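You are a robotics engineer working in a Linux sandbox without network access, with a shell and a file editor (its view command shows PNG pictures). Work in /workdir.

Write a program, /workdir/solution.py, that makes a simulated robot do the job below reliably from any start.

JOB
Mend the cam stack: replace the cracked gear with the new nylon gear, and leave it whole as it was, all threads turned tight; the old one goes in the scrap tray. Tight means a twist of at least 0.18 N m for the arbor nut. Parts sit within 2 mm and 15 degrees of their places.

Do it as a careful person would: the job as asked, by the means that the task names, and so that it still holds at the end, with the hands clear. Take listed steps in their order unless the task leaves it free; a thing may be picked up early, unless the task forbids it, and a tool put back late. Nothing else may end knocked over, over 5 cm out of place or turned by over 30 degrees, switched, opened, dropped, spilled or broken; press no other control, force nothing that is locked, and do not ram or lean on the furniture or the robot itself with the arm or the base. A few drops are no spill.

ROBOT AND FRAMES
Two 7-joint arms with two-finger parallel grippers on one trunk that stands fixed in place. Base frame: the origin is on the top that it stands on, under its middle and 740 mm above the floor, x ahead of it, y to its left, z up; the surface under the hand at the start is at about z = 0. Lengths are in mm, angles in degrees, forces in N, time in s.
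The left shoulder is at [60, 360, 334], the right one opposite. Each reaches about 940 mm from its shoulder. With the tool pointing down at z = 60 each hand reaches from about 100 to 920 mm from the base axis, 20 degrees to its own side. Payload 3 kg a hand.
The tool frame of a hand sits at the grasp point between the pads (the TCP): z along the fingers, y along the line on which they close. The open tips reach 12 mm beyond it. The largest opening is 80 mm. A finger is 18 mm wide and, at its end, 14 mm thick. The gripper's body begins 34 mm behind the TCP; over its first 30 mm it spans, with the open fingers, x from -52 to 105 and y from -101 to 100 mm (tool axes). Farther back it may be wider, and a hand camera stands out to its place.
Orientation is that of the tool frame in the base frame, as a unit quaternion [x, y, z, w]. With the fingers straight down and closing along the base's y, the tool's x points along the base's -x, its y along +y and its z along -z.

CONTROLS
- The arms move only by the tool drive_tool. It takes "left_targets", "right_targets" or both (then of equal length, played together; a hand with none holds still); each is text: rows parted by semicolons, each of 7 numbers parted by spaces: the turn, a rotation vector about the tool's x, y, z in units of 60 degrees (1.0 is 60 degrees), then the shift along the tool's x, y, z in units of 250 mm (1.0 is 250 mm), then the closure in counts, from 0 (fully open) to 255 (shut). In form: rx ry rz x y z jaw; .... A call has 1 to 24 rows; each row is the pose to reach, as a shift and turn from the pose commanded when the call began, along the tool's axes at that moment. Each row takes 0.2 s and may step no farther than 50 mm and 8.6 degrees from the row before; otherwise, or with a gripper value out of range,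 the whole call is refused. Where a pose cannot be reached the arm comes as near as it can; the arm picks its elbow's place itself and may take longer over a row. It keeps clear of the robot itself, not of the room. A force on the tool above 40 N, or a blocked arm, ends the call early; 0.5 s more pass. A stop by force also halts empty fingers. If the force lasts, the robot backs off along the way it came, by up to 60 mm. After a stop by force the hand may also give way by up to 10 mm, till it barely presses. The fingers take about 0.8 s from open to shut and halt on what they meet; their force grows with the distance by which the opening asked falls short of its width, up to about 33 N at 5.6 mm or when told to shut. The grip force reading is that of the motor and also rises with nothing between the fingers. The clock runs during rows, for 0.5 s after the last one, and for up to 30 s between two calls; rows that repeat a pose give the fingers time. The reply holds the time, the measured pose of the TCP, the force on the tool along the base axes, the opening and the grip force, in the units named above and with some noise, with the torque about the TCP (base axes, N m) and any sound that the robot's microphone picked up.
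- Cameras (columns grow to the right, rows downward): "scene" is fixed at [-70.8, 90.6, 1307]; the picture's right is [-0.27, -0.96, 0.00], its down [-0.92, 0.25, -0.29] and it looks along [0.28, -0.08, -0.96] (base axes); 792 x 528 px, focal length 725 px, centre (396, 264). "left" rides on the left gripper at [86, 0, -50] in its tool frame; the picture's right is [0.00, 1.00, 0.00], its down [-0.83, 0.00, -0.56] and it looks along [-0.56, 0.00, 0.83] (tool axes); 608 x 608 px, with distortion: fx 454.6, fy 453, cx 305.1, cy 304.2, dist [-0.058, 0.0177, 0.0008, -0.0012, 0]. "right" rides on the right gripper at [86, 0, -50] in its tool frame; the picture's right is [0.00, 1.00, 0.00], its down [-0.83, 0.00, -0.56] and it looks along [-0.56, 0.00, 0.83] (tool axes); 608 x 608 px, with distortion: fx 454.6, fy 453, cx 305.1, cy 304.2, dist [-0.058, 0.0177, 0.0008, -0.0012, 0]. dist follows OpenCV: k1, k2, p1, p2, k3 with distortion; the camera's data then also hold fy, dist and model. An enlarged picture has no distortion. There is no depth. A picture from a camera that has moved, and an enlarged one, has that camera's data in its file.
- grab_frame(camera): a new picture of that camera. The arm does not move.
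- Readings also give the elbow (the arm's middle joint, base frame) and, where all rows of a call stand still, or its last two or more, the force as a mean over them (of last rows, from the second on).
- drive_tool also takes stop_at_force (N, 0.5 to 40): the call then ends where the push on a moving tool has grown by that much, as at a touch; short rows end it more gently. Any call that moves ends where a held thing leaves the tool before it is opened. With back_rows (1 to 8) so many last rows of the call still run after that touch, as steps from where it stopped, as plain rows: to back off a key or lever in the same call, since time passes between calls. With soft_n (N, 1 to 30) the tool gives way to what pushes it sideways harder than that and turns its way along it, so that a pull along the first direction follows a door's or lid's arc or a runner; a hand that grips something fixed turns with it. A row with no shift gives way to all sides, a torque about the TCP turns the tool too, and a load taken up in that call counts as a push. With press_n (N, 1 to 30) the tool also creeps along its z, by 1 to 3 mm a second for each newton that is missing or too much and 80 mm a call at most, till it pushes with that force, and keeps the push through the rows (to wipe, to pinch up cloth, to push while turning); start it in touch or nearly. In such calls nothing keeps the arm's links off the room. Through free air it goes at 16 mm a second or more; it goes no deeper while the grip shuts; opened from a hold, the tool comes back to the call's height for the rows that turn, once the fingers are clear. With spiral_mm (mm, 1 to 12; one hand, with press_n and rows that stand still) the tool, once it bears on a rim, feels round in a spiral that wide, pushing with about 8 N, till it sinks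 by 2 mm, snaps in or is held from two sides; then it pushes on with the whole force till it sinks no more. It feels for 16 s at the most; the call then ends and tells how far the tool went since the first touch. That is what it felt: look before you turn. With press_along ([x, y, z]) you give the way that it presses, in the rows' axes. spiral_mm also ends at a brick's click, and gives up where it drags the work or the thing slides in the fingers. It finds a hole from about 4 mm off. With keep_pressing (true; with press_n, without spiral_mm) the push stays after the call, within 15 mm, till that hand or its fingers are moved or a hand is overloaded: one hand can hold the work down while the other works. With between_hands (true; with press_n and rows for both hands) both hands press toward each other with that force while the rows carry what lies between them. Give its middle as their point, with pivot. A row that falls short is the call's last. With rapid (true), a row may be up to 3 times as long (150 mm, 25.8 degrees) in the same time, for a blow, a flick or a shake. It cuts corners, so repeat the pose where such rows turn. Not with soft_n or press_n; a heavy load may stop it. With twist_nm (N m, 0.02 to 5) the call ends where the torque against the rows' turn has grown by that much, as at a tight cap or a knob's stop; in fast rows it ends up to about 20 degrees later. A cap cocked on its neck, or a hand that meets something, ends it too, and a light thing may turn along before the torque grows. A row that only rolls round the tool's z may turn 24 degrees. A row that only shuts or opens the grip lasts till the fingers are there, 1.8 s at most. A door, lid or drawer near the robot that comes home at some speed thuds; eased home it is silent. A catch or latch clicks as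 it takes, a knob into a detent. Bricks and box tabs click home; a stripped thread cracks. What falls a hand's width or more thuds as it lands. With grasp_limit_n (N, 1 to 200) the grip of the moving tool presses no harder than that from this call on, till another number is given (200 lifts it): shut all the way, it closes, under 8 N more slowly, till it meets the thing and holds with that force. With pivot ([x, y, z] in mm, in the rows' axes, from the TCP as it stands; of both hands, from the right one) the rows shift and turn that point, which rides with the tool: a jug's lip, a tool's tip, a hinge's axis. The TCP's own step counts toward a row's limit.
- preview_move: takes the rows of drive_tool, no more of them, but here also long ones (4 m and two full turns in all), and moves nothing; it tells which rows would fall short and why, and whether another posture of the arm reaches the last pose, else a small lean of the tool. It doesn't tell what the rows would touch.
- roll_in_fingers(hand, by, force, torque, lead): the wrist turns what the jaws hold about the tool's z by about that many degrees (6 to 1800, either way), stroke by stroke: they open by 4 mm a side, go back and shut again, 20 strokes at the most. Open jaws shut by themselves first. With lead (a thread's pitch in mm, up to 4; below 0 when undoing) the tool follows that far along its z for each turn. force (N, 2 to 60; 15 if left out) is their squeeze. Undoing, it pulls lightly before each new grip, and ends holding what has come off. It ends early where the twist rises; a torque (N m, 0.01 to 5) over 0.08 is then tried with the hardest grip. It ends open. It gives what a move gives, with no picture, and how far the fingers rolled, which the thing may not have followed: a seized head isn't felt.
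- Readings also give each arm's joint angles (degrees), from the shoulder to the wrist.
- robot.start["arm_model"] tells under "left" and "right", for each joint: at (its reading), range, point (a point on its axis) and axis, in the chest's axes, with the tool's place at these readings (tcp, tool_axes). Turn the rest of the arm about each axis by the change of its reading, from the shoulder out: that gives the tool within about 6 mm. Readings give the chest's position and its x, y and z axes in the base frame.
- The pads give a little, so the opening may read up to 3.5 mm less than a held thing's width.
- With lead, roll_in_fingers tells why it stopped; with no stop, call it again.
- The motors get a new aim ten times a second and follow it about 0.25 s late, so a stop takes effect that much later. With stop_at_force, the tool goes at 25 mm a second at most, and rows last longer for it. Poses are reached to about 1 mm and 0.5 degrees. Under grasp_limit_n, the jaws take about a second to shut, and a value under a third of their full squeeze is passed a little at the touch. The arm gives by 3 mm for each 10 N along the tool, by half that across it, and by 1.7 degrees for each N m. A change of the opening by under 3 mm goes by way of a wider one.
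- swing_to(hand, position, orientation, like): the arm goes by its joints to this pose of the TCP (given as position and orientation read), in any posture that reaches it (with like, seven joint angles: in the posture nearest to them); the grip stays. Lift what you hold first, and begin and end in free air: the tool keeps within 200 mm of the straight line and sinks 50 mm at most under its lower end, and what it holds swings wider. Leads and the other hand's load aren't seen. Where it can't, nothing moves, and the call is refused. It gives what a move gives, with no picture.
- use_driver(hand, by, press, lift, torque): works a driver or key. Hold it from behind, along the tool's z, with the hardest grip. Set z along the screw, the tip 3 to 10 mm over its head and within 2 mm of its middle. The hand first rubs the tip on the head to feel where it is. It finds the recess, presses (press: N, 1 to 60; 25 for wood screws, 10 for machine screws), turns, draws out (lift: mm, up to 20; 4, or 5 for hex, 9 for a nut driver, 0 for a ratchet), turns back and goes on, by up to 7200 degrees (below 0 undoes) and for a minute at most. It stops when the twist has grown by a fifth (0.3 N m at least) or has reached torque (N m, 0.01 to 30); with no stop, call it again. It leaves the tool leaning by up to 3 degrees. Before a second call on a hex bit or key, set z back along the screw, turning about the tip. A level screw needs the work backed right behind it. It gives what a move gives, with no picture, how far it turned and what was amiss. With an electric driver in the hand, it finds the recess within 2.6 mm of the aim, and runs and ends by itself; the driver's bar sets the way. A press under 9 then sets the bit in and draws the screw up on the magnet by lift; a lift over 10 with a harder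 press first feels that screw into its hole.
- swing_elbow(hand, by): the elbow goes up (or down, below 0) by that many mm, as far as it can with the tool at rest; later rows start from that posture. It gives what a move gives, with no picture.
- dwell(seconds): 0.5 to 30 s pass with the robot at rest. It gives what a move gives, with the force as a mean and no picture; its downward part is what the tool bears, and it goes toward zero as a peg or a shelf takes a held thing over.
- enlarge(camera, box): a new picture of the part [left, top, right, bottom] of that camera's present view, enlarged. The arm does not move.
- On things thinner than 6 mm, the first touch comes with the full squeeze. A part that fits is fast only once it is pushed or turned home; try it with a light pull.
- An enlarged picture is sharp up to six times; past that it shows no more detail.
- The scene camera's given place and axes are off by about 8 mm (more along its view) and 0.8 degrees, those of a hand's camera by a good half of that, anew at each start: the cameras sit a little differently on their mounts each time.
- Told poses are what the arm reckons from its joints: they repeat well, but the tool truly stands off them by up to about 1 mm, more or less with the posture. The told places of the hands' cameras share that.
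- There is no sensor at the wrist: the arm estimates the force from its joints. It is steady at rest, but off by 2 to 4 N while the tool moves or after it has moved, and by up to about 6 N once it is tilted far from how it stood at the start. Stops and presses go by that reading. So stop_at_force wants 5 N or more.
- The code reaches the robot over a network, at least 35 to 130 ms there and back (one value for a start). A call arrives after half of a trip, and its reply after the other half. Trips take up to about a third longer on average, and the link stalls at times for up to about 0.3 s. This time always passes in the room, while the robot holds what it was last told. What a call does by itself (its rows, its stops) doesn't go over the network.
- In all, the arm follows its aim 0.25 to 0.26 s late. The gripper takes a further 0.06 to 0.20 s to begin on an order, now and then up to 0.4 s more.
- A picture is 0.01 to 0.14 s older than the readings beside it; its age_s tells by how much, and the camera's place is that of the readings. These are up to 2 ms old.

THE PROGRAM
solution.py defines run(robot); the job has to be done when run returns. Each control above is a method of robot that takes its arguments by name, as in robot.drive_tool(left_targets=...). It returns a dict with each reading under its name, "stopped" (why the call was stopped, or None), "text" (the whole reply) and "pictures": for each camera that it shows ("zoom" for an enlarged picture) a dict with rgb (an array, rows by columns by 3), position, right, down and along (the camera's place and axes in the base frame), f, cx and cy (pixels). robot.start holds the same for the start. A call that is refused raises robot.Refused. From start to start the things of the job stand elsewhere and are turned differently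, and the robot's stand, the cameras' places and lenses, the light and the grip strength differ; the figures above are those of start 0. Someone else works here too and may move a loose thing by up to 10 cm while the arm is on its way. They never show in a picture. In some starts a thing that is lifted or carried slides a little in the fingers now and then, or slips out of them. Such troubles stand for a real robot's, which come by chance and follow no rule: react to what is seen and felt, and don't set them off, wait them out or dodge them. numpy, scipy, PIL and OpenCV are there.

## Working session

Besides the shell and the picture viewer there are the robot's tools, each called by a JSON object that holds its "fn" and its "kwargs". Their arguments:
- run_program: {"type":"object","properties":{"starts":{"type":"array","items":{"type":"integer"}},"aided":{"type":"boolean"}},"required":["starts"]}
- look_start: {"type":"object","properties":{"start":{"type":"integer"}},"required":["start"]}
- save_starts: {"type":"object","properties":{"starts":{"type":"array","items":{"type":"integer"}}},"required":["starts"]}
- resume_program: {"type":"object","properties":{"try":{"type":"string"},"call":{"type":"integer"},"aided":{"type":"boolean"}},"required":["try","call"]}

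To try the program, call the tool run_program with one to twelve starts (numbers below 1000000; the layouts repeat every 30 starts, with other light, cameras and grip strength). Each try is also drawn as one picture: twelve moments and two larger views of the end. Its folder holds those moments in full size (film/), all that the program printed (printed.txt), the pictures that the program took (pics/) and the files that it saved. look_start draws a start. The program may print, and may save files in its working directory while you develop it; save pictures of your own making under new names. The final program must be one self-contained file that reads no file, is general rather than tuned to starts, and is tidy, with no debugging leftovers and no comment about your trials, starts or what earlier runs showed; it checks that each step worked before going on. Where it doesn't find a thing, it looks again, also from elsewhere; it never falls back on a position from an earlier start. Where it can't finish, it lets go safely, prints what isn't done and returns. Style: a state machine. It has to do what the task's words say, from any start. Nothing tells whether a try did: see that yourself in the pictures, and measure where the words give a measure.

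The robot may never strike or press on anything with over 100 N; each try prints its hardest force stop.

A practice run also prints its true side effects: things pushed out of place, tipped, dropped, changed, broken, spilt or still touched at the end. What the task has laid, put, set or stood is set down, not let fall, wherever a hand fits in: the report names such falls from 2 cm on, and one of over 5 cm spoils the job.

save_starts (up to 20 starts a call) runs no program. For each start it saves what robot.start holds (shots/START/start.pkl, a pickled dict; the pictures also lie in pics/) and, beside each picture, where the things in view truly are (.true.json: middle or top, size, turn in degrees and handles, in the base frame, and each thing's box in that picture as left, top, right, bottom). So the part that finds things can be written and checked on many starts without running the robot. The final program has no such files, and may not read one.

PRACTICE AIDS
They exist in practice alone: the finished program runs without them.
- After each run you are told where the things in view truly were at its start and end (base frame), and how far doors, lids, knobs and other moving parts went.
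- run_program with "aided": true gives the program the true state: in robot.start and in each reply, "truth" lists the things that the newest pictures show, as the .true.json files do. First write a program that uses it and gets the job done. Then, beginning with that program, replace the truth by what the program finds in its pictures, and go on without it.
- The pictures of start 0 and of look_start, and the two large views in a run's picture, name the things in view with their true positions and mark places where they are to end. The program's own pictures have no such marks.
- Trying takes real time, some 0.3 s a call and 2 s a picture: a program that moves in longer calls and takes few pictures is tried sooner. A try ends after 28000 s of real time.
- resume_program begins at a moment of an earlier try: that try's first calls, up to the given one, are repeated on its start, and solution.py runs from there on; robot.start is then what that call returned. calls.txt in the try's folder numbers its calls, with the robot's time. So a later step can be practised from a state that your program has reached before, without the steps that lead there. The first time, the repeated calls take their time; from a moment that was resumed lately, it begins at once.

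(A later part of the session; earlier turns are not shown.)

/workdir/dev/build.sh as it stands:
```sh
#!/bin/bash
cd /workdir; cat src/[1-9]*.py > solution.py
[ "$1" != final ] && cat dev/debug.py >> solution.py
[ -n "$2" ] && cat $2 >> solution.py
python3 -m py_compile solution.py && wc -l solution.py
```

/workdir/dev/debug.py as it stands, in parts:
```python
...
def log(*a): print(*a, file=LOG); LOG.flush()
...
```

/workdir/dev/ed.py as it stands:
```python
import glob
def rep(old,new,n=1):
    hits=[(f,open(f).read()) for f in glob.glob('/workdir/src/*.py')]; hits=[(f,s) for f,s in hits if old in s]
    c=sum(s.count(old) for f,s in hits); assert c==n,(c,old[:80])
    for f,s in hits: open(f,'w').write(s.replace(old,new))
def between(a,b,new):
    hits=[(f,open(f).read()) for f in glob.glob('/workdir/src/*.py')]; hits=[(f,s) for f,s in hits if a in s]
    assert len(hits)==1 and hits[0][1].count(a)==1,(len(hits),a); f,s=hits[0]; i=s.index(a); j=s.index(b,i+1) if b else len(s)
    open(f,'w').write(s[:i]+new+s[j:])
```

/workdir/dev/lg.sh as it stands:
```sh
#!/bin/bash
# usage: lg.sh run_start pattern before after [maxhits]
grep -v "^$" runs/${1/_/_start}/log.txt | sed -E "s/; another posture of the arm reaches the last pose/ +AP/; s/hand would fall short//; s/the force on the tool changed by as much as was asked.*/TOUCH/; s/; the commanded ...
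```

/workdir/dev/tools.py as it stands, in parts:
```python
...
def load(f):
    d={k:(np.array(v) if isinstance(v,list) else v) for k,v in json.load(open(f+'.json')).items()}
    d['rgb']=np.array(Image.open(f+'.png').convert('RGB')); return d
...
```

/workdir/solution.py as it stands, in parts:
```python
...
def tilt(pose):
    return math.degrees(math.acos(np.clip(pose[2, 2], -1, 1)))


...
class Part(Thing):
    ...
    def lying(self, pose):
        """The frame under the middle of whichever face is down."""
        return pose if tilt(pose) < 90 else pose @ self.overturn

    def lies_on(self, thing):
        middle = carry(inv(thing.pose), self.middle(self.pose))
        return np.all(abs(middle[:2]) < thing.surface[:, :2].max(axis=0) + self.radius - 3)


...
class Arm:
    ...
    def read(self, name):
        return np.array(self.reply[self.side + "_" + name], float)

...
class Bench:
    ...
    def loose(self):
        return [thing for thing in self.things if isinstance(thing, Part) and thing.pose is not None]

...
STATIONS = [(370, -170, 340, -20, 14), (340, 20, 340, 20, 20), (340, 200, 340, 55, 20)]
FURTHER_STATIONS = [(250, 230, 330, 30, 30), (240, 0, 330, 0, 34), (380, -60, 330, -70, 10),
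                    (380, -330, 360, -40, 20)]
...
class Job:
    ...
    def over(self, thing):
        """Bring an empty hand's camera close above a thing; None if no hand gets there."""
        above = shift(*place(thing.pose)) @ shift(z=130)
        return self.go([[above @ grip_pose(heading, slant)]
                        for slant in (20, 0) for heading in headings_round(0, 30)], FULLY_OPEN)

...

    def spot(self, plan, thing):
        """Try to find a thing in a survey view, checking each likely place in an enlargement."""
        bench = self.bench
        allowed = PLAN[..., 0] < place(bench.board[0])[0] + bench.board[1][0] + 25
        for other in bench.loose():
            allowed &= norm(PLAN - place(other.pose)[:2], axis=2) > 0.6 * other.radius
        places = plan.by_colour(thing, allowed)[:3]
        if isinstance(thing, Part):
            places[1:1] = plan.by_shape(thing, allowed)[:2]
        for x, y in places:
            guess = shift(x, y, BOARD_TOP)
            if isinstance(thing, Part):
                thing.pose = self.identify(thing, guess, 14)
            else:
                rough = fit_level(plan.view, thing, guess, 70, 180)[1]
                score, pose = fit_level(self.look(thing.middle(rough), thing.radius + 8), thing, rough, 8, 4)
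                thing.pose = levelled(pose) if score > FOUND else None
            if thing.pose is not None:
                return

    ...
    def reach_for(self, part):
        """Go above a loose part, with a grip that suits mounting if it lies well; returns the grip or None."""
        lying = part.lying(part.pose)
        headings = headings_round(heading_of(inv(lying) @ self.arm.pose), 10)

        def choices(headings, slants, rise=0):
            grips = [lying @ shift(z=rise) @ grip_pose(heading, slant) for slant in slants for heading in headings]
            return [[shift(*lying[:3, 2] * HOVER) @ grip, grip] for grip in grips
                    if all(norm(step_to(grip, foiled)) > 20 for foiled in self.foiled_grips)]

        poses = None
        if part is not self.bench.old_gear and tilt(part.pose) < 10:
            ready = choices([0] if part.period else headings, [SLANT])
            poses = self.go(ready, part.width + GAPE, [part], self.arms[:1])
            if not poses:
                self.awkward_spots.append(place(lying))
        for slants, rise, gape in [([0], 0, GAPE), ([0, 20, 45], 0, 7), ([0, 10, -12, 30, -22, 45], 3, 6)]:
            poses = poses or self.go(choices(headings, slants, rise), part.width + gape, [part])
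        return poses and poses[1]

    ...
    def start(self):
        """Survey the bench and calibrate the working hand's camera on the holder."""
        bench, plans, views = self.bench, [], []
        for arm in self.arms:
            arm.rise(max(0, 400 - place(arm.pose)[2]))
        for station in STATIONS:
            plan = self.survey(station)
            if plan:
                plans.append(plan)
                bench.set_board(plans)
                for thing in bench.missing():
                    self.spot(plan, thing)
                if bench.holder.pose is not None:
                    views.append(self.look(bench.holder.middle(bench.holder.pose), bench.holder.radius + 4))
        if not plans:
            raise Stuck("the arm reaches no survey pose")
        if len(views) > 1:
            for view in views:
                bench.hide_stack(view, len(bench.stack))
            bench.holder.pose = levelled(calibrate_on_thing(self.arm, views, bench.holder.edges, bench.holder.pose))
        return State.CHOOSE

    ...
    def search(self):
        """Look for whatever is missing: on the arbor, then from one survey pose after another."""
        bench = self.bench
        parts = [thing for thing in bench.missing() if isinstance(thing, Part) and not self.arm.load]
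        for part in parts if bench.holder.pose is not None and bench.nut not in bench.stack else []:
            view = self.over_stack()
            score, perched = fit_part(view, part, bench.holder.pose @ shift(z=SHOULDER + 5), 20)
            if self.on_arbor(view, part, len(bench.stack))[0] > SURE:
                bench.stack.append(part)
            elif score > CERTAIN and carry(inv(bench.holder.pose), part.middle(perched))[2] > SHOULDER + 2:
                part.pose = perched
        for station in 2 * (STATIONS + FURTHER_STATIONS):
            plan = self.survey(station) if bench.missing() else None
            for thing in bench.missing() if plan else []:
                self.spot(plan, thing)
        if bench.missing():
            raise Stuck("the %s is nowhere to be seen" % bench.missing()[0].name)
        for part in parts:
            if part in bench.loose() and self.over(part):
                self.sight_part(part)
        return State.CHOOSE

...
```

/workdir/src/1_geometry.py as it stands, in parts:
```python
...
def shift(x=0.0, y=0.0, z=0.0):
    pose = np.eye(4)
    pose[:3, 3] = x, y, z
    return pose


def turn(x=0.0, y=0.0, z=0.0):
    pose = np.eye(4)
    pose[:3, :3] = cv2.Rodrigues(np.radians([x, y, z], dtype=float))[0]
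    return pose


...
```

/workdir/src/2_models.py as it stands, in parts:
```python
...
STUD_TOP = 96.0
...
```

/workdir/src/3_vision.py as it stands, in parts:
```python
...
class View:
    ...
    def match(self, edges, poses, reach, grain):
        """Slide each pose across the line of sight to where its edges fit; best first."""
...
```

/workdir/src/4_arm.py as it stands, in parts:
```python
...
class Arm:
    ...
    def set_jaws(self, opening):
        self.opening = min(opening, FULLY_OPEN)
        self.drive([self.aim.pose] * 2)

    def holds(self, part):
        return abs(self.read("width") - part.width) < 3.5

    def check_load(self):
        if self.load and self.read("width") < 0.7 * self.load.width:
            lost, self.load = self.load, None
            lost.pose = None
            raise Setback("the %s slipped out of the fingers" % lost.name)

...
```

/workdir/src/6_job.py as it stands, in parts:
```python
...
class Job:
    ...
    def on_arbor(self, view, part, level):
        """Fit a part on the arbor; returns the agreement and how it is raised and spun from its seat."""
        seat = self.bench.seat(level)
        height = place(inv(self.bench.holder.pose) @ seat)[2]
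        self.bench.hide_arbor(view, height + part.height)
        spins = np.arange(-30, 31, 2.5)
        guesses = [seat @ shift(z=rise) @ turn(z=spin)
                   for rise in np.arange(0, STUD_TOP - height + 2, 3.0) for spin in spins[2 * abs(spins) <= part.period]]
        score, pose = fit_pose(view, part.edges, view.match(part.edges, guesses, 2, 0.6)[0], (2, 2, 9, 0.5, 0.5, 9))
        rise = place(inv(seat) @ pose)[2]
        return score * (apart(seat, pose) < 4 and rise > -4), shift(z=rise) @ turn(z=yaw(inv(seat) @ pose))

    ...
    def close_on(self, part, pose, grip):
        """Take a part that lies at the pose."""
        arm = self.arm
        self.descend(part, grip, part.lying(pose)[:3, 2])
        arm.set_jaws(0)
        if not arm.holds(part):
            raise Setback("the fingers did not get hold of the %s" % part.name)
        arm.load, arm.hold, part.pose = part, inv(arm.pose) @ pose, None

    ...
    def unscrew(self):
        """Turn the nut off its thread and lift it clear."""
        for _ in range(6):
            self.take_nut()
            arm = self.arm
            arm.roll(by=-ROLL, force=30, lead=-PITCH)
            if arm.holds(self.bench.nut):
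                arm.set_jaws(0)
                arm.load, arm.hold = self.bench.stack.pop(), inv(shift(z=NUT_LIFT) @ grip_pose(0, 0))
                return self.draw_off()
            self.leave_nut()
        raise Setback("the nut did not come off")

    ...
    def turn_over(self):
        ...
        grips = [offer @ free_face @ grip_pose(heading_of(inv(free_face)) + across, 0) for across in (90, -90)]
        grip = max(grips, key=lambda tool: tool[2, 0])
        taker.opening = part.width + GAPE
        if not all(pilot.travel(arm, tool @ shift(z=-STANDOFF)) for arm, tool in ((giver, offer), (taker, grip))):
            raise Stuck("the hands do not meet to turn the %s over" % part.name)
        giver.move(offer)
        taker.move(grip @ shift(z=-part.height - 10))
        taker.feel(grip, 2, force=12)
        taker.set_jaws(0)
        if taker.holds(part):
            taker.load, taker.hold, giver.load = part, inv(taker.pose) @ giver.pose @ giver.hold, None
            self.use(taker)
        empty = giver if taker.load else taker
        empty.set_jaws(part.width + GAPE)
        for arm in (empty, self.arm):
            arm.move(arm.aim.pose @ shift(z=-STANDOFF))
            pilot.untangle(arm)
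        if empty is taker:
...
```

{"fn": "run_program", "kwargs": {"starts": [60,31,62], "aided": true}}

```text
start 60: the program crashed; ended at 27 s after 24 calls; force stops 0; side effects: none; picture: runs/028_start60/film.png
truly, at the start (base frame, mm): nylon gear middle [370.0, 26.0, 20.0], turned 106.0 degrees; pattern cam middle [270.0, 20.0, 56.0], turned -90.0 degrees; pattern cam middle [270.0, 20.0, 67.0], turned -90.0 degrees; pattern cam middle [270.0, 20.0, 78.0], turned -90.0 degrees; pattern cam middle [270.0, 20.0, 89.0], turned -90.0 degrees; arbor nut middle [270.0, 20.0, 102.0], turned -90.0 degrees; cracked gear middle [270.0, 20.0, 42.0], turned -90.0 degrees; cams scrap top [345.0, -155.0, 15.0], turned -90.0 degrees; cam stack leaflet middle [565.0, 20.0, 133.0], turned -90.0 degrees; scrap tray middle [345.0, -155.0, 20.0], turned -90.0 degrees
truly, at the end (base frame, mm): nylon gear middle [370.0, 26.0, 20.0], turned 106.0 degrees; pattern cam middle [270.0, 20.0, 56.0], turned -90.0 degrees; pattern cam middle [270.0, 20.0, 67.0], turned -90.0 degrees; pattern cam middle [270.0, 20.0, 78.0], turned -90.0 degrees; pattern cam middle [270.0, 20.0, 89.0], turned -90.0 degrees; arbor nut middle [270.0, 20.0, 102.0], turned -90.0 degrees; cracked gear middle [270.0, 20.0, 42.0], turned -90.0 degrees; cam arbor holder middle [270.0, 20.0, 59.0], turned -90.0 degrees; cam stack job board middle [295.0, 20.0, 6.0], turned -90.0 degrees; cam stack leaflet middle [565.0, 20.0, 133.0], turned -90.0 degrees; scrap tray middle [345.0, -155.0, 20.0], turned -90.0 degrees
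cpu 4
Traceback (most recent call last):
  File "solution.py", line 1817, in run
    try: _run(Spy(robot))
         ~~~~^^^^^^^^^^^^
  File "solution.py", line 1833, in _run
    job.close_on(g, g.pose, poses[1])
                            ~~~~~^^^
TypeError: 'NoneType' object is not subscriptable

start 31: the program crashed; ended at 45 s after 33 calls; force stops 0; side effects: cams gear is still touched; picture: runs/028_start31/film.png
truly, at the start (base frame, mm): nylon gear middle [273.0, -148.0, 20.0], turned -54.0 degrees; pattern cam middle [320.0, 70.0, 56.0], turned -90.0 degrees; pattern cam middle [320.0, 70.0, 67.0], turned -90.0 degrees; pattern cam middle [320.0, 70.0, 78.0], turned -90.0 degrees; pattern cam middle [320.0, 70.0, 89.0], turned -90.0 degrees; arbor nut middle [320.0, 70.0, 102.0], turned -90.0 degrees; cracked gear middle [320.0, 70.0, 42.0], turned -90.0 degrees; cams scrap top [395.0, -105.0, 15.0], turned -90.0 degrees; cam stack leaflet middle [619.0, 5.0, 133.0], turned -90.0 degrees; scrap tray middle [395.0, -105.0, 20.0], turned -90.0 degrees; cam stack job board middle [345.0, 70.0, 6.0], turned -90.0 degrees; cam arbor holder middle [320.0, 70.0, 59.0], turned -90.0 degrees
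truly, at the end (base frame, mm): nylon gear middle [272.0, -148.0, 79.0], turned -54.0 degrees; pattern cam middle [320.0, 70.0, 56.0], turned -90.0 degrees; pattern cam middle [320.0, 70.0, 67.0], turned -90.0 degrees; pattern cam middle [320.0, 70.0, 78.0], turned -90.0 degrees; pattern cam middle [320.0, 70.0, 89.0], turned -90.0 degrees; arbor nut middle [320.0, 70.0, 102.0], turned -90.0 degrees; cracked gear middle [320.0, 70.0, 42.0], turned -90.0 degrees; cams scrap top [395.0, -105.0, 15.0], turned -90.0 degrees; scrap tray middle [395.0, -105.0, 20.0], turned -90.0 degrees; cam arbor holder middle [320.0, 70.0, 59.0], turned -90.0 degrees; cam stack job board middle [345.0, 70.0, 6.0], turned -90.0 degrees; cam stack leaflet middle [619.0, 5.0, 133.0], turned -90.0 degrees
cpu 10
Traceback (most recent call last):
  File "solution.py", line 1817, in run
    try: _run(Spy(robot))
         ~~~~^^^^^^^^^^^^
  File "solution.py", line 1839, in _run
    arm.move(shift(z=8) @ poses[1]); arm.feel(shift(z=-3) @ poses[1], 1, 6); job.let_go(); arm.move(arm.aim.pose @ shift(z=-70))
                          ~~~~~^^^
TypeError: 'NoneType' object is not subscriptable

start 62: the program crashed; ended at 72 s after 53 calls; force stops 0; side effects: cams gear is still touched; picture: runs/028_start62/film.png
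truly, at the start (base frame, mm): nylon gear middle [202.0, -228.0, 20.0], turned 45.0 degrees; pattern cam middle [320.0, -30.0, 56.0], turned -90.0 degrees; pattern cam middle [320.0, -30.0, 67.0], turned -90.0 degrees; pattern cam middle [320.0, -30.0, 78.0], turned -90.0 degrees; pattern cam middle [320.0, -30.0, 89.0], turned -90.0 degrees; arbor nut middle [320.0, -30.0, 102.0], turned -90.0 degrees; cracked gear middle [320.0, -30.0, 42.0], turned -90.0 degrees; cams scrap top [395.0, -205.0, 15.0], turned -90.0 degrees; cam stack leaflet middle [615.0, -30.0, 133.0], turned -90.0 degrees; cam arbor holder middle [320.0, -30.0, 59.0], turned -90.0 degrees; cam stack job board middle [345.0, -30.0, 6.0], turned -90.0 degrees; scrap tray middle [395.0, -205.0, 20.0], turned -90.0 degrees
truly, at the end (base frame, mm): nylon gear middle [201.0, -229.0, 80.0], turned 45.0 degrees; cams scrap top [395.0, -205.0, 15.0], turned -90.0 degrees; scrap tray middle [395.0, -205.0, 20.0], turned -90.0 degrees; cam arbor holder middle [320.0, -30.0, 59.0], turned -90.0 degrees; cam stack job board middle [345.0, -30.0, 6.0], turned -90.0 degrees
cpu 11
Traceback (most recent call last):
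  File "solution.py", line 1817, in run
    try: _run(Spy(robot))
         ~~~~^^^^^^^^^^^^
  File "solution.py", line 1839, in _run
    arm.move(shift(z=8) @ poses[1]); arm.feel(shift(z=-3) @ poses[1], 1, 6); job.let_go(); arm.move(arm.aim.pose @ shift(z=-70))
                          ~~~~~^^^
TypeError: 'NoneType' object is not subscriptable
```

```bash
cd /workdir; cat > /tmp/e3.py <<'E'
exec(open('/workdir/dev/ed.py').read())
between('''    def on_edge(self, spot, viewer):''','''    def lies_on(''','')
rep('thing.on_edge(guess, plan.view.camera) if on_edge else guess','guess')
rep('def spot(self, plan, thing, on_edge=False):','def spot(self, plan, thing):')
rep('''        for on_edge, station in itertools.product((False, True, False), STATIONS + FURTHER_STATIONS):''','''        for station in 2 * (STATIONS + FURTHER_STATIONS):''')
rep('self.spot(plan, thing, on_edge)','self.spot(plan, thing)')
rep('if part in bench.loose() and tilt(part.lying(part.pose)) < 50 and self.over(part):','if part in bench.loose() and self.over(part):')
rep('[0, 10, -12, 30, -25, 55]','[0, 10, -12, 30, -22, 45]')
E
grep -c on_edge src/*.py; python3 /tmp/e3.py; dev/build.sh final; grep -c on_edge solution.py; python3 -m pyflakes solution.py 2>&1 | head; awk 'length>120' solution.py | wc -l; ls runs | tail -12
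```

```text
src/1_geometry.py:0
src/2_models.py:1
src/3_vision.py:0
src/4_arm.py:0
src/5_bench.py:0
src/6_job.py:4
1748 solution.py
0
python3.13: No module named pyflakes
2
023_start43
024_start31
024_start32
024_start33
024_start34
024_start35
024_start36
024_start39
024_start42
028_start31
028_start60
028_start62
```

```bash
cd /workdir; awk 'length>120{print FILENAME": "$0}' src/*.py; dev/build.sh
```

```text
src/3_vision.py:             self.fields[size] = np.dstack([(gx * gx - gy * gy).sum(axis=2), 2 * (gx * gy).sum(axis=2)]) * weight[..., None]
src/6_job.py:                    for rise in np.arange(0, STUD_TOP - height + 2, 3.0) for spin in spins[2 * abs(spins) <= part.period]]
1816 solution.py
```

{"fn": "run_program", "kwargs": {"starts": [60,31,62,63,64,65,70,71,73,74], "aided": false}}

```text
start 60: the program ran to its end; ended at 1094 s after 445 calls; force stops 0; side effects: none; picture: runs/029_start60/film.png
truly, at the start (base frame, mm): nylon gear middle [370.0, 26.0, 20.0], turned 106.0 degrees; pattern cam middle [270.0, 20.0, 56.0], turned -90.0 degrees; pattern cam middle [270.0, 20.0, 67.0], turned -90.0 degrees; pattern cam middle [270.0, 20.0, 78.0], turned -90.0 degrees; pattern cam middle [270.0, 20.0, 89.0], turned -90.0 degrees; arbor nut middle [270.0, 20.0, 102.0], turned -90.0 degrees; cracked gear middle [270.0, 20.0, 42.0], turned -90.0 degrees; cams scrap top [345.0, -155.0, 15.0], turned -90.0 degrees; cam stack leaflet middle [565.0, 20.0, 133.0], turned -90.0 degrees; scrap tray middle [345.0, -155.0, 20.0], turned -90.0 degrees
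truly, at the end (base frame, mm): nylon gear middle [269.0, 19.0, 42.0], turned -87.0 degrees; pattern cam middle [269.0, 19.0, 56.0], turned -91.0 degrees; pattern cam middle [269.0, 19.0, 67.0], turned -90.0 degrees; pattern cam middle [269.0, 20.0, 78.0], turned -91.0 degrees; pattern cam middle [269.0, 20.0, 89.0], turned -91.0 degrees; arbor nut middle [269.0, 20.0, 102.0], turned -164.0 degrees; cracked gear middle [345.0, -155.0, 24.0], turned -90.0 degrees; cams scrap top [345.0, -155.0, 15.0], turned -90.0 degrees
Setback: the black cam slipped out of the fingers
Setback: the nylon gear slipped out of the fingers
Done: the stack stands on the nylon gear, its nut is tight, and the cracked gear is in the tray.
cpu 84

start 31: the program ran to its end; ended at 1085 s after 456 calls; force stops 0; side effects: none; picture: runs/029_start31/film.png
truly, at the start (base frame, mm): nylon gear middle [273.0, -148.0, 20.0], turned -54.0 degrees; pattern cam middle [320.0, 70.0, 56.0], turned -90.0 degrees; pattern cam middle [320.0, 70.0, 67.0], turned -90.0 degrees; pattern cam middle [320.0, 70.0, 78.0], turned -90.0 degrees; pattern cam middle [320.0, 70.0, 89.0], turned -90.0 degrees; arbor nut middle [320.0, 70.0, 102.0], turned -90.0 degrees; cracked gear middle [320.0, 70.0, 42.0], turned -90.0 degrees; cams scrap top [395.0, -105.0, 15.0], turned -90.0 degrees; cam stack leaflet middle [619.0, 5.0, 133.0], turned -90.0 degrees; scrap tray middle [395.0, -105.0, 20.0], turned -90.0 degrees; cam stack job board middle [345.0, 70.0, 6.0], turned -90.0 degrees; cam arbor holder middle [320.0, 70.0, 59.0], turned -90.0 degrees
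truly, at the end (base frame, mm): nylon gear middle [320.0, 69.0, 42.0], turned -90.0 degrees; pattern cam middle [320.0, 69.0, 56.0], turned -90.0 degrees; pattern cam middle [320.0, 69.0, 67.0], turned -91.0 degrees; pattern cam middle [320.0, 69.0, 78.0], turned -91.0 degrees; pattern cam middle [320.0, 69.0, 89.0], turned -91.0 degrees; arbor nut middle [320.0, 70.0, 102.0], turned -165.0 degrees; cracked gear middle [395.0, -105.0, 24.0], turned -90.0 degrees; cams scrap top [395.0, -105.0, 15.0], turned -90.0 degrees
Done: the stack stands on the nylon gear, its nut is tight, and the cracked gear is in the tray.
cpu 78

start 62: the program ran to its end; ended at 1036 s after 435 calls; force stops 0; side effects: none; picture: runs/029_start62/film.png
truly, at the start (base frame, mm): nylon gear middle [202.0, -228.0, 20.0], turned 45.0 degrees; pattern cam middle [320.0, -30.0, 56.0], turned -90.0 degrees; pattern cam middle [320.0, -30.0, 67.0], turned -90.0 degrees; pattern cam middle [320.0, -30.0, 78.0], turned -90.0 degrees; pattern cam middle [320.0, -30.0, 89.0], turned -90.0 degrees; arbor nut middle [320.0, -30.0, 102.0], turned -90.0 degrees; cracked gear middle [320.0, -30.0, 42.0], turned -90.0 degrees; cams scrap top [395.0, -205.0, 15.0], turned -90.0 degrees; cam stack leaflet middle [615.0, -30.0, 133.0], turned -90.0 degrees; cam arbor holder middle [320.0, -30.0, 59.0], turned -90.0 degrees; cam stack job board middle [345.0, -30.0, 6.0], turned -90.0 degrees; scrap tray middle [395.0, -205.0, 20.0], turned -90.0 degrees
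truly, at the end (base frame, mm): nylon gear middle [320.0, -30.0, 42.0], turned -90.0 degrees; pattern cam middle [320.0, -30.0, 56.0], turned -90.0 degrees; pattern cam middle [319.0, -30.0, 67.0], turned -90.0 degrees; pattern cam middle [319.0, -30.0, 78.0], turned -91.0 degrees; pattern cam middle [320.0, -30.0, 89.0], turned -91.0 degrees; arbor nut middle [320.0, -30.0, 102.0], turned 19.0 degrees; cracked gear middle [396.0, -204.0, 24.0], turned -90.0 degrees; cams scrap top [395.0, -204.0, 15.0], turned -90.0 degrees
Done: the stack stands on the nylon gear, its nut is tight, and the cracked gear is in the tray.
cpu 85

start 63: the program ran to its end; ended at 1023 s after 444 calls; force stops 0; side effects: none; picture: runs/029_start63/film.png
truly, at the start (base frame, mm): nylon gear middle [171.0, -96.0, 20.0], turned 121.0 degrees; pattern cam middle [270.0, 20.0, 56.0], turned -90.0 degrees; pattern cam middle [270.0, 20.0, 67.0], turned -90.0 degrees; pattern cam middle [270.0, 20.0, 89.0], turned -90.0 degrees; arbor nut middle [270.0, 20.0, 102.0], turned -90.0 degrees; cracked gear middle [270.0, 20.0, 42.0], turned -90.0 degrees; cams scrap top [345.0, -155.0, 15.0], turned -90.0 degrees; cam stack leaflet middle [565.0, 20.0, 133.0], turned -90.0 degrees; scrap tray middle [345.0, -155.0, 20.0], turned -90.0 degrees; cam stack job board middle [295.0, 20.0, 6.0], turned -90.0 degrees; cam arbor holder middle [270.0, 20.0, 59.0], turned -90.0 degrees
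truly, at the end (base frame, mm): nylon gear middle [269.0, 20.0, 42.0], turned -90.0 degrees; pattern cam middle [269.0, 20.0, 56.0], turned -91.0 degrees; pattern cam middle [269.0, 20.0, 67.0], turned -90.0 degrees; pattern cam middle [269.0, 20.0, 78.0], turned -91.0 degrees; pattern cam middle [269.0, 20.0, 89.0], turned -91.0 degrees; arbor nut middle [269.0, 20.0, 102.0], turned 121.0 degrees; cracked gear middle [345.0, -153.0, 24.0], turned -105.0 degrees; cams scrap top [345.0, -155.0, 15.0], turned -90.0 degrees
Done: the stack stands on the nylon gear, its nut is tight, and the cracked gear is in the tray.
cpu 72

start 64: the program ran to its end; ended at 1114 s after 482 calls; force stops 0; side effects: none; picture: runs/029_start64/film.png
truly, at the start (base frame, mm): nylon gear middle [170.0, -106.0, 20.0], turned -145.0 degrees; pattern cam middle [270.0, 120.0, 56.0], turned -90.0 degrees; pattern cam middle [270.0, 120.0, 67.0], turned -90.0 degrees; pattern cam middle [270.0, 120.0, 78.0], turned -90.0 degrees; pattern cam middle [270.0, 120.0, 89.0], turned -90.0 degrees; arbor nut middle [270.0, 120.0, 102.0], turned -90.0 degrees; cracked gear middle [270.0, 120.0, 42.0], turned -90.0 degrees; cams scrap top [345.0, -55.0, 15.0], turned -90.0 degrees; cam stack leaflet middle [565.0, 120.0, 133.0], turned -90.0 degrees; scrap tray middle [345.0, -55.0, 20.0], turned -90.0 degrees
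truly, at the end (base frame, mm): nylon gear middle [269.0, 120.0, 42.0], turned -91.0 degrees; pattern cam middle [269.0, 119.0, 56.0], turned -91.0 degrees; pattern cam middle [269.0, 120.0, 67.0], turned -91.0 degrees; pattern cam middle [269.0, 120.0, 78.0], turned -91.0 degrees; pattern cam middle [269.0, 120.0, 89.0], turned -91.0 degrees; arbor nut middle [269.0, 120.0, 102.0], turned 82.0 degrees; cracked gear middle [344.0, -52.0, 24.0], turned -105.0 degrees; cams scrap top [345.0, -55.0, 15.0], turned -90.0 degrees
Setback: the red cam is not where it was
Done: the stack stands on the nylon gear, its nut is tight, and the cracked gear is in the tray.
cpu 82

start 65: the program ran to its end; ended at 1095 s after 451 calls; force stops 0; side effects: none; picture: runs/029_start65/film.png
truly, at the start (base frame, mm): nylon gear middle [129.0, -76.0, 16.0], turned -124.0 degrees; pattern cam middle [270.0, 120.0, 56.0], turned -90.0 degrees; pattern cam middle [270.0, 120.0, 67.0], turned -90.0 degrees; pattern cam middle [270.0, 120.0, 78.0], turned -90.0 degrees; pattern cam middle [270.0, 120.0, 89.0], turned -90.0 degrees; arbor nut middle [270.0, 120.0, 102.0], turned -90.0 degrees; cracked gear middle [270.0, 120.0, 42.0], turned -90.0 degrees; cams scrap top [267.0, -70.0, 15.0], turned 136.0 degrees; cam stack leaflet middle [564.0, 199.0, 133.0], turned -89.0 degrees; cam arbor holder middle [270.0, 120.0, 59.0], turned -90.0 degrees; cam stack job board middle [295.0, 120.0, 6.0], turned -90.0 degrees; scrap tray middle [267.0, -70.0, 20.0], turned 136.0 degrees
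truly, at the end (base frame, mm): nylon gear middle [269.0, 119.0, 42.0], turned -91.0 degrees; pattern cam middle [269.0, 119.0, 56.0], turned -91.0 degrees; pattern cam middle [269.0, 119.0, 67.0], turned -91.0 degrees; pattern cam middle [269.0, 119.0, 78.0], turned -91.0 degrees; pattern cam middle [269.0, 119.0, 89.0], turned -91.0 degrees; arbor nut middle [269.0, 119.0, 102.0], turned 84.0 degrees; cracked gear middle [264.0, -70.0, 24.0], turned -75.0 degrees; cams scrap top [267.0, -70.0, 15.0], turned 136.0 degrees
Done: the stack stands on the nylon gear, its nut is tight, and the cracked gear is in the tray.
cpu 82

start 70: the program ran to its end; ended at 1014 s after 433 calls; force stops 0; side effects: none; picture: runs/029_start70/film.png
truly, at the start (base frame, mm): nylon gear middle [291.0, -69.0, 20.0], turned -132.0 degrees; pattern cam middle [320.0, 120.0, 56.0], turned -90.0 degrees; pattern cam middle [320.0, 120.0, 67.0], turned -90.0 degrees; pattern cam middle [320.0, 120.0, 78.0], turned -90.0 degrees; pattern cam middle [320.0, 120.0, 89.0], turned -90.0 degrees; arbor nut middle [320.0, 120.0, 102.0], turned -90.0 degrees; cracked gear middle [320.0, 120.0, 42.0], turned -90.0 degrees; cams scrap top [395.0, -55.0, 15.0], turned -90.0 degrees; cam stack leaflet middle [611.0, 141.0, 133.0], turned -90.0 degrees; scrap tray middle [395.0, -55.0, 20.0], turned -90.0 degrees; cam arbor holder middle [320.0, 120.0, 59.0], turned -90.0 degrees; cam stack job board middle [345.0, 120.0, 6.0], turned -90.0 degrees
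truly, at the end (base frame, mm): nylon gear middle [320.0, 120.0, 42.0], turned -91.0 degrees; pattern cam middle [320.0, 120.0, 56.0], turned -91.0 degrees; pattern cam middle [320.0, 120.0, 67.0], turned -91.0 degrees; pattern cam middle [320.0, 120.0, 78.0], turned -91.0 degrees; pattern cam middle [320.0, 120.0, 89.0], turned -91.0 degrees; arbor nut middle [320.0, 120.0, 102.0], turned -144.0 degrees; cracked gear middle [395.0, -54.0, 24.0], turned -90.0 degrees; cams scrap top [395.0, -55.0, 15.0], turned -90.0 degrees
Done: the stack stands on the nylon gear, its nut is tight, and the cracked gear is in the tray.
cpu 80

start 71: the program ran to its end; ended at 1147 s after 499 calls; force stops 0; side effects: none; picture: runs/029_start71/film.png
truly, at the start (base frame, mm): pattern cam middle [320.0, 70.0, 56.0], turned -90.0 degrees; pattern cam middle [320.0, 70.0, 67.0], turned -90.0 degrees; pattern cam middle [320.0, 70.0, 78.0], turned -90.0 degrees; pattern cam middle [320.0, 70.0, 89.0], turned -90.0 degrees; arbor nut middle [320.0, 70.0, 102.0], turned -90.0 degrees; cracked gear middle [320.0, 70.0, 42.0], turned -90.0 degrees; cams scrap top [352.0, -109.0, 15.0], turned -71.0 degrees; cam stack leaflet middle [615.0, 74.0, 133.0], turned -88.0 degrees; scrap tray middle [352.0, -109.0, 20.0], turned -71.0 degrees; cam arbor holder middle [320.0, 70.0, 59.0], turned -90.0 degrees; cam stack job board middle [345.0, 70.0, 6.0], turned -90.0 degrees
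truly, at the end (base frame, mm): nylon gear middle [319.0, 69.0, 42.0], turned -90.0 degrees; pattern cam middle [320.0, 69.0, 56.0], turned -90.0 degrees; pattern cam middle [319.0, 69.0, 67.0], turned -90.0 degrees; pattern cam middle [319.0, 69.0, 78.0], turned -90.0 degrees; pattern cam middle [319.0, 69.0, 89.0], turned -90.0 degrees; arbor nut middle [320.0, 69.0, 102.0], turned -155.0 degrees; cracked gear middle [350.0, -108.0, 24.0], turned -90.0 degrees; cams scrap top [352.0, -109.0, 15.0], turned -71.0 degrees
Setback: the red cam slipped out of the fingers
Setback: the red cam slipped out of the fingers
Setback: the nylon gear is not where it was
Done: the stack stands on the nylon gear, its nut is tight, and the cracked gear is in the tray.
cpu 90

start 73: the program ran to its end; ended at 1175 s after 508 calls; force stops 0; side effects: none; picture: runs/029_start73/film.png
truly, at the start (base frame, mm): nylon gear middle [220.0, -69.0, 20.0], turned -34.0 degrees; pattern cam middle [320.0, 70.0, 56.0], turned -90.0 degrees; pattern cam middle [320.0, 70.0, 67.0], turned -90.0 degrees; pattern cam middle [320.0, 70.0, 78.0], turned -90.0 degrees; pattern cam middle [320.0, 70.0, 89.0], turned -90.0 degrees; arbor nut middle [320.0, 70.0, 102.0], turned -90.0 degrees; cracked gear middle [320.0, 70.0, 42.0], turned -90.0 degrees; cams scrap top [342.0, -121.0, 15.0], turned -161.0 degrees; cam stack leaflet middle [612.0, 69.0, 133.0], turned -90.0 degrees; cam arbor holder middle [320.0, 70.0, 59.0], turned -90.0 degrees; cam stack job board middle [345.0, 70.0, 6.0], turned -90.0 degrees
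truly, at the end (base frame, mm): nylon gear middle [321.0, 68.0, 42.0], turned -90.0 degrees; pattern cam middle [321.0, 68.0, 56.0], turned -90.0 degrees; pattern cam middle [320.0, 68.0, 67.0], turned -90.0 degrees; pattern cam middle [320.0, 68.0, 78.0], turned -90.0 degrees; pattern cam middle [320.0, 68.0, 89.0], turned -90.0 degrees; arbor nut middle [321.0, 68.0, 102.0], turned -158.0 degrees; cracked gear middle [341.0, -119.0, 24.0], turned -135.0 degrees; cams scrap top [342.0, -121.0, 15.0], turned -161.0 degrees
Setback: the red cam slipped out of the fingers
Setback: the fingers did not get hold of the blue cam
Setback: the blue cam is not where it was
Done: the stack stands on the nylon gear, its nut is tight, and the cracked gear is in the tray.
cpu 100

start 74: the program ran to its end; ended at 1031 s after 432 calls; force stops 0; side effects: none; picture: runs/029_start74/film.png
truly, at the start (base frame, mm): nylon gear middle [190.0, -44.0, 19.0], turned 117.0 degrees; pattern cam middle [320.0, 70.0, 56.0], turned -90.0 degrees; pattern cam middle [320.0, 70.0, 67.0], turned -90.0 degrees; pattern cam middle [320.0, 70.0, 78.0], turned -90.0 degrees; pattern cam middle [320.0, 70.0, 89.0], turned -90.0 degrees; arbor nut middle [320.0, 70.0, 102.0], turned -90.0 degrees; cracked gear middle [320.0, 70.0, 42.0], turned -90.0 degrees; cams scrap top [395.0, -105.0, 15.0], turned -90.0 degrees; scrap tray middle [395.0, -105.0, 20.0], turned -90.0 degrees; cam stack leaflet middle [615.0, 70.0, 133.0], turned -90.0 degrees; cam arbor holder middle [320.0, 70.0, 59.0], turned -90.0 degrees; cam stack job board middle [345.0, 70.0, 6.0], turned -90.0 degrees
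truly, at the end (base frame, mm): nylon gear middle [319.0, 70.0, 42.0], turned -90.0 degrees; pattern cam middle [319.0, 69.0, 56.0], turned -90.0 degrees; pattern cam middle [319.0, 70.0, 67.0], turned -90.0 degrees; pattern cam middle [319.0, 70.0, 78.0], turned -90.0 degrees; pattern cam middle [319.0, 70.0, 89.0], turned -91.0 degrees; arbor nut middle [319.0, 69.0, 102.0], turned -150.0 degrees; cracked gear middle [395.0, -105.0, 24.0], turned -90.0 degrees; cams scrap top [395.0, -105.0, 15.0], turned -90.0 degrees
Done: the stack stands on the nylon gear, its nut is tight, and the cracked gear is in the tray.
cpu 84
```

```bash
cd /workdir; grep -l leant runs/029*/log.txt; for s in 73 65 60; do echo "## $s"; grep -E "^==|^!!|fit_level arbor" runs/029_start$s/log.txt | grep -v "appraise" | sed -E 's/.*arbor holder 0\.[0-9]+ \(([-0-9.]+) ([-0-9.]+) [-0-9.]+ y([-0-9.]+).*/[\1 \2 \3]/; s/== ([a-z_]+).*/\1/; s/!! .*/!!/' | tr '\n' ' '; echo; done
```

```text
## 73
start [321.5 67.0 0.0] [321.3 67.2 0.1] [319.7 69.5 -0.1] unscrew park [319.6 69.5 -0.2] lift_off park [319.4 69.4 -0.1] lift_off park [319.3 69.7 -0.1] lift_off park [319.4 69.4 -0.1] lift_off !! recover search [320.8 67.7 0.4] [320.6 67.8 0.4] lift_off park [320.9 67.6 0.4] lift_off scrap fetch park fetch mount [320.6 67.9 0.4] [320.6 67.9 0.3] fetch mount [320.9 67.6 0.4] [320.5 67.7 0.4] fetch !! recover fetch !! recover search [320.7 67.7 0.3] fetch mount [320.7 68.0 0.3] [320.9 67.7 0.4] fetch mount [320.6 67.6 0.4] [320.4 67.8 0.4] fetch mount [320.9 67.9 0.4] [320.8 67.9 0.4] fetch mount [320.9 67.7 0.4] [320.6 67.7 0.4] screw_down tighten inspect [320.4 67.4 0.2] retire report 
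## 65
start [275.2 107.8 -1.7] [271.5 117.3 -0.1] [269.5 119.2 -0.1] unscrew park [269.2 119.0 -0.2] lift_off park [269.2 119.0 -0.2] lift_off park [269.0 119.0 -0.2] lift_off park [269.1 119.0 -0.2] lift_off park [268.9 118.9 -0.2] lift_off scrap fetch park fetch park fetch mount [269.1 119.0 -0.2] [269.0 118.7 -0.2] fetch mount [269.0 119.1 -0.2] [269.1 118.7 -0.2] fetch mount [269.2 118.9 -0.2] [269.1 118.9 -0.1] fetch mount [269.3 118.9 -0.0] [269.2 118.8 -0.2] fetch mount [269.1 118.9 -0.2] [268.9 119.0 -0.1] fetch mount [269.3 118.8 -0.1] [269.0 118.4 -0.2] screw_down tighten inspect [268.7 118.2 -0.5] retire report 
## 60
start [269.3 21.0 -0.2] [269.0 21.3 -0.1] [269.2 20.1 -0.0] unscrew park [268.9 19.6 -0.0] lift_off park !! recover search [268.9 19.7 0.0] [268.9 19.8 -0.0] lift_off park [268.8 19.7 0.0] lift_off park [268.9 20.0 -0.0] lift_off park [269.1 19.7 -0.0] lift_off scrap fetch park fetch mount [269.1 19.4 -0.0] !! recover search [268.7 19.6 -0.0] [268.6 19.6 0.0] fetch mount [269.0 19.8 -0.0] [268.8 19.4 -0.1] fetch mount [269.1 19.6 0.0] [268.9 19.6 -0.0] fetch mount [268.9 19.9 -0.0] [269.0 19.4 0.0] fetch mount [269.0 19.9 0.0] [269.0 19.6 -0.0] fetch mount [269.0 19.6 0.0] [268.8 19.7 0.0] screw_down tighten inspect [268.8 19.6 -0.3] retire report 
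```

```bash
cd /workdir; dev/lg.sh 029_73 'slipped' 12 24; for s in 60 71; do dev/lg.sh 029_$s 'slipped' 2 0 3; done
```

```text
== appraise None t 427.8
 swing r t429.3 {'by': 200} [447.8 340.8 81.9] h14.8 s40.2 F [0.9 -0.1 2.1] w 54.0 q [54 58 14 74 -72 41 -81]  ['right hand out of reach approached as far as the arm can: row 1']
 drive r t433.1  [318.6 69.7 157.2] h-0.2 s40.1 F [-1.6 1.0 2.7] w 79.9 q [52 8 14 140 -75 39 -50]  
 v22 fit_level arbor holder 0.85 (319.4 69.4 10.8 y-0.1 t0.0) 0.0s
 v22 on_arbor red cam 0.92 rise 0.64 (-0.1 -0.2 40.6 y0.1 t0.0)
== lift_off None t 433.1
 drive r t435.4  [318.8 69.8 153.7] h-0.2 s40.1 F [-0.3 0.1 3.5] w 61.8 q [52 9 13 140 -76 39 -50]  
 drive r t437.0  [318.3 68.9 82.4] h-0.2 s40.2 F [-0.4 0.1 3.4] w 61.8 q [53 20 12 136 -87 40 -38]  
 drive r t438.5 S8 [318.7 69.3 71.2] h-0.2 s40.2 F [0.4 0.3 2.6] w 61.8 q [53 22 12 136 -88 40 -36]  
 drive r t439.5 S8 [318.5 69.3 67.3] h-0.2 s40.2 F [-1.3 0.9 3.0] w 61.8 q [53 23 12 135 -89 40 -36]  
 drive r t441.4  [318.5 69.4 67.4] h-0.2 s40.2 F [-0.8 1.1 3.9] w 45.9 q [53 23 12 135 -89 40 -36]  
 drive r t443.9 S9 [319.2 68.8 99.9] h-0.1 s39.9 F [-0.6 0.3 -11.9] w 11.8 q [52 17 13 137 -84 39 -41] stopped in row 9 (right hand): TOUCH
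!! lift_off Setback the red cam slipped out of the fingers
== recover None t 443.9
 drive r t445.1  [319.1 69.1 100.0] h-0.1 s39.9 F [-0.7 1.7 3.1] w 20.0 q [52 17 13 137 -84 39 -41]  
 drive r t448.0 S15 [318.4 69.4 151.5] h-0.1 s39.8 F [0.3 -1.1 0.8] w 20.0 q [51 9 14 140 -76 39 -50]  
== search None t 448.0
 drive r t450.0  [318.4 69.5 157.2] h-0.1 s39.8 F [-2.0 -0.4 1.1] w 79.5 q [51 8 14 140 -75 39 -51]  
 v23 fit_level arbor holder 0.86 (320.8 67.7 10.9 y0.4 t0.0) 0.0s
 v23 fit_part red cam 0.33 (324.8 61.1 105.7 y73.6 t40.2) 1.4s
 v23 on_arbor red cam 0.91 rise 0.70 (0.1 -0.2 40.7 y-0.6 t0.0)
== appraise None t 450.0
 drive r t453.4  [319.5 67.7 157.3] h0.4 s40.1 F [-1.7 0.6 3.1] w 79.5 q [51 8 14 140 -76 38 -50]  
 v24 fit_level arbor holder 0.85 (320.6 67.8 10.9 y0.4 t0.0) 0.0s
 v24 on_arbor red cam 0.93 rise 0.72 (0.1 -0.2 40.7 y-0.6 t0.0)
== lift_off None t 453.4
 drive r t455.7  [319.7 67.6 152.8] h0.4 s40.1 F [-0.9 1.3 4.6] w 61.8 q [51 9 14 140 -77 38 -50]  
 drive r t457.3  [319.6 68.4 82.5] h0.4 s39.9 F [-0.9 1.7 1.7] w 61.8 q [52 20 13 136 -88 39 -38]  
 drive r t458.7 S8 [319.5 68.5 70.2] h0.4 s39.9 F [-1.4 -0.4 4.4] w 61.8 q [52 22 13 136 -89 39 -37]  
 drive r t459.7 S8 [319.9 68.2 67.8] h0.4 s39.9 F [-1.4 0.8 5.0] w 61.8 q [52 23 12 136 -90 39 -36]  
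 drive r t461.5  [319.8 68.3 67.7] h0.5 s40.0 F [-1.1 -0.9 1.4] w 45.9 q [52 23 13 136 -90 40 -36]  
 drive r t464.5 S9 [319.6 68.1 126.1] h0.5 s40.0 F [1.4 0.6 0.6] w 45.9 q [50 13 14 139 -81 39 -46]  
 drive r t465.5  [319.6 67.5 143.4] h0.3 s40.0 F [0.0 0.0 1.6] w 45.9 q [50 10 15 140 -78 39 -48]  
 v25 fit_part red cam 0.92 (320.6 67.5 126.9 y-0.1 t0.2) 0.2s
 grip True [-0.98 -0.08 16.52] h0.4 s40.1 roll -0.1
== park red cam t 465.5
 drive r t477.7  [319.6 242.6 157.3] h-143.0 s0.2 F [-0.6 0.2 3.0] w 45.9 q [60 30 8 103 -6 47 33]  
 drive r t332.6  [394.9 290.7 82.3] h14.9 s39.8 F [-1.7 1.2 0.6] w 45.4 q [41 51 32 93 -90 48 -68]  
 drive r t334.9  [393.6 291.0 48.0] h14.9 s39.9 F [1.2 0.7 1.4] w 0.0 q [42 55 30 91 -92 47 -65] stopped in row 5 (right hand): the held thing left the tool 
!! park Setback the black cam slipped out of the fingers
--
 drive r t602.0 S7 [268.5 20.0 103.9] h-0.2 s39.9 F [-1.0 3.1 0.8] w 50.9 q [66 9 2 148 -83 37 -36]  
 drive r t605.4 S7 [268.8 19.9 60.6] h-0.2 s40.0 F [-1.0 3.1 2.1] w 24.6 q [70 17 -2 146 -90 36 -27] stopped in row 13 (right hand): TOUCH
!! mount Setback the nylon gear slipped out of the fingers
 drive r t447.2  [318.3 69.0 67.4] h-0.3 s40.3 F [-0.4 -1.7 -3.0] w 45.9 q [52 23 13 135 -89 40 -36]  
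 drive r t449.1 S9 [319.0 68.6 89.9] h-0.4 s40.2 F [0.9 -1.1 -1.0] w 11.8 q [52 19 14 137 -86 40 -39] stopped in row 7 (right hand): TOUCH
!! lift_off Setback the red cam slipped out of the fingers
--
== park red cam t 471.9
 drive r t484.3  [279.7 257.0 156.9] h-136.4 s12.3 F [-0.6 0.9 -1.2] w 0.0 q [60 36 11 91 -2 64 27] stopped in row 21 (right hand): the held thing left the tool 
!! park Setback the red cam slipped out of the fingers
```

```bash
cd /workdir; cat > /tmp/e4.py <<'E'
exec(open('/workdir/dev/ed.py').read())
rep('''    def holds(self, part):
        return abs(self.read("width") - part.width) < 3.5
''','''    def holds(self, part):
        return abs(self.read("width") - part.width) < 3.5

    def squeeze(self, part):
        """Grip with the full force, but so that emptied fingers do not shut on the arbor; True if held."""
        self.set_jaws(part.width - 14)
        return self.holds(part)
''')
rep('self.read("width") < 0.7 * self.load.width','self.read("width") < self.load.width - 8')
rep('''        arm.set_jaws(0)
        if not arm.holds(part):''','''        if not arm.squeeze(part):''')
rep('''            if arm.holds(self.bench.nut):
                arm.set_jaws(0)
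''','''            if arm.holds(self.bench.nut) and arm.squeeze(self.bench.nut):
''')
rep('''        taker.set_jaws(0)
        if taker.holds(part):''','''        if taker.squeeze(part):''')
rep('''            self.fields[size] = np.dstack([(gx * gx - gy * gy).sum(axis=2), 2 * (gx * gy).sum(axis=2)]) * weight[..., None]
''','''            self.fields[size] = np.dstack([weight * term.sum(axis=2) for term in (gx * gx - gy * gy, 2 * gx * gy)])
''')
rep('''        spins = np.arange(-30, 31, 2.5)
        guesses = [seat @ shift(z=rise) @ turn(z=spin)
                   for rise in np.arange(0, STUD_TOP - height + 2, 3.0) for spin in spins[2 * abs(spins) <= part.period]]
''','''        spins = [spin for spin in np.arange(-30, 31, 2.5) if 2 * abs(spin) <= part.period]
        guesses = [seat @ shift(z=rise) @ turn(z=spin)
                   for rise in np.arange(0, STUD_TOP - height + 2, 3.0) for spin in spins]
''')
E
python3 /tmp/e4.py; dev/build.sh; python3 - <<'E'
import re,glob,collections
S=collections.defaultdict(list)
for f in glob.glob('/workdir/runs/029*/log.txt'):
    st=''
    for l in open(f):
        if l.startswith('=='): st=l.split()[1]
        m=re.match(r'\s+v\d+ (fit_part|fit_level|on_arbor) (\w+ \w+) (-?\d\.\d\d)',l)
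        if m and st not in('start','search'): S[(m[1],m[2],st)].append(float(m[3]))
for k,v in sorted(S.items()):
    v=sorted(v)
    if v[0]<0.78: print(k,len(v),v[:4])
E
grep -h -A1 "roll_" runs/029*/log.txt | grep "'torq': 0.21" | sed -E 's/.*q \[[^]]*\]//' | cut -c1-250
```

```text
1818 solution.py
('fit_level', 'scrap tray', 'inspect') 10 [0.77, 0.78, 0.91, 0.92]
('fit_level', 'scrap tray', 'scrap') 10 [0.77, 0.8, 0.81, 0.92]
('fit_part', 'arbor nut', 'fetch') 21 [0.65, 0.72, 0.73, 0.74]
('fit_part', 'arbor nut', 'park') 10 [0.62, 0.62, 0.64, 0.65]
('fit_part', 'arbor nut', 'unscrew') 10 [0.63, 0.64, 0.69, 0.69]
('fit_part', 'blue cam', 'fetch') 22 [0.09, 0.91, 0.91, 0.92]
('fit_part', 'nylon gear', 'fetch') 43 [0.18, 0.54, 0.59, 0.59]
('fit_part', 'nylon gear', 'mount') 10 [0.77, 0.82, 0.83, 0.84]
('fit_part', 'red cam', 'fetch') 23 [0.05, 0.86, 0.9, 0.91]
('on_arbor', 'blue cam', 'appraise') 40 [0.35, 0.39, 0.4, 0.41]
('on_arbor', 'cracked gear', 'appraise') 10 [0.71, 0.71, 0.71, 0.73]
('on_arbor', 'green cam', 'appraise') 30 [0.48, 0.5, 0.51, 0.51]
('on_arbor', 'red cam', 'appraise') 52 [0.37, 0.38, 0.38, 0.4]
 the twist at the wrist rose to the torque asked for ['fingers rolled: 1.0', 'strokes: 2']
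 the twist at the wrist rose to the torque asked for ['fingers rolled: 0.0', 'strokes: 2']
 the twist at the wrist rose to the torque asked for ['fingers rolled: 17.0', 'strokes: 2']
 the twist at the wrist rose to the torque asked for ['fingers rolled: 2.0', 'strokes: 2']
 the twist at the wrist rose to the torque asked for ['head pan, tilt: [6.1, 68.5]', 'fingers rolled: 2.0', 'strokes: 2']
 the twist at the wrist rose to the torque asked for ['fingers rolled: 2.0', 'strokes: 2']
 the twist at the wrist rose to the torque asked for ['fingers rolled: 2.0', 'strokes: 2']
 the twist at the wrist rose to the torque asked for ['fingers rolled: 1.0', 'strokes: 2']
 the twist at the wrist rose to the torque asked for ['fingers rolled: 1.0', 'strokes: 2']
 the twist at the wrist rose to the torque asked for ['fingers rolled: 2.0', 'strokes: 2']
```

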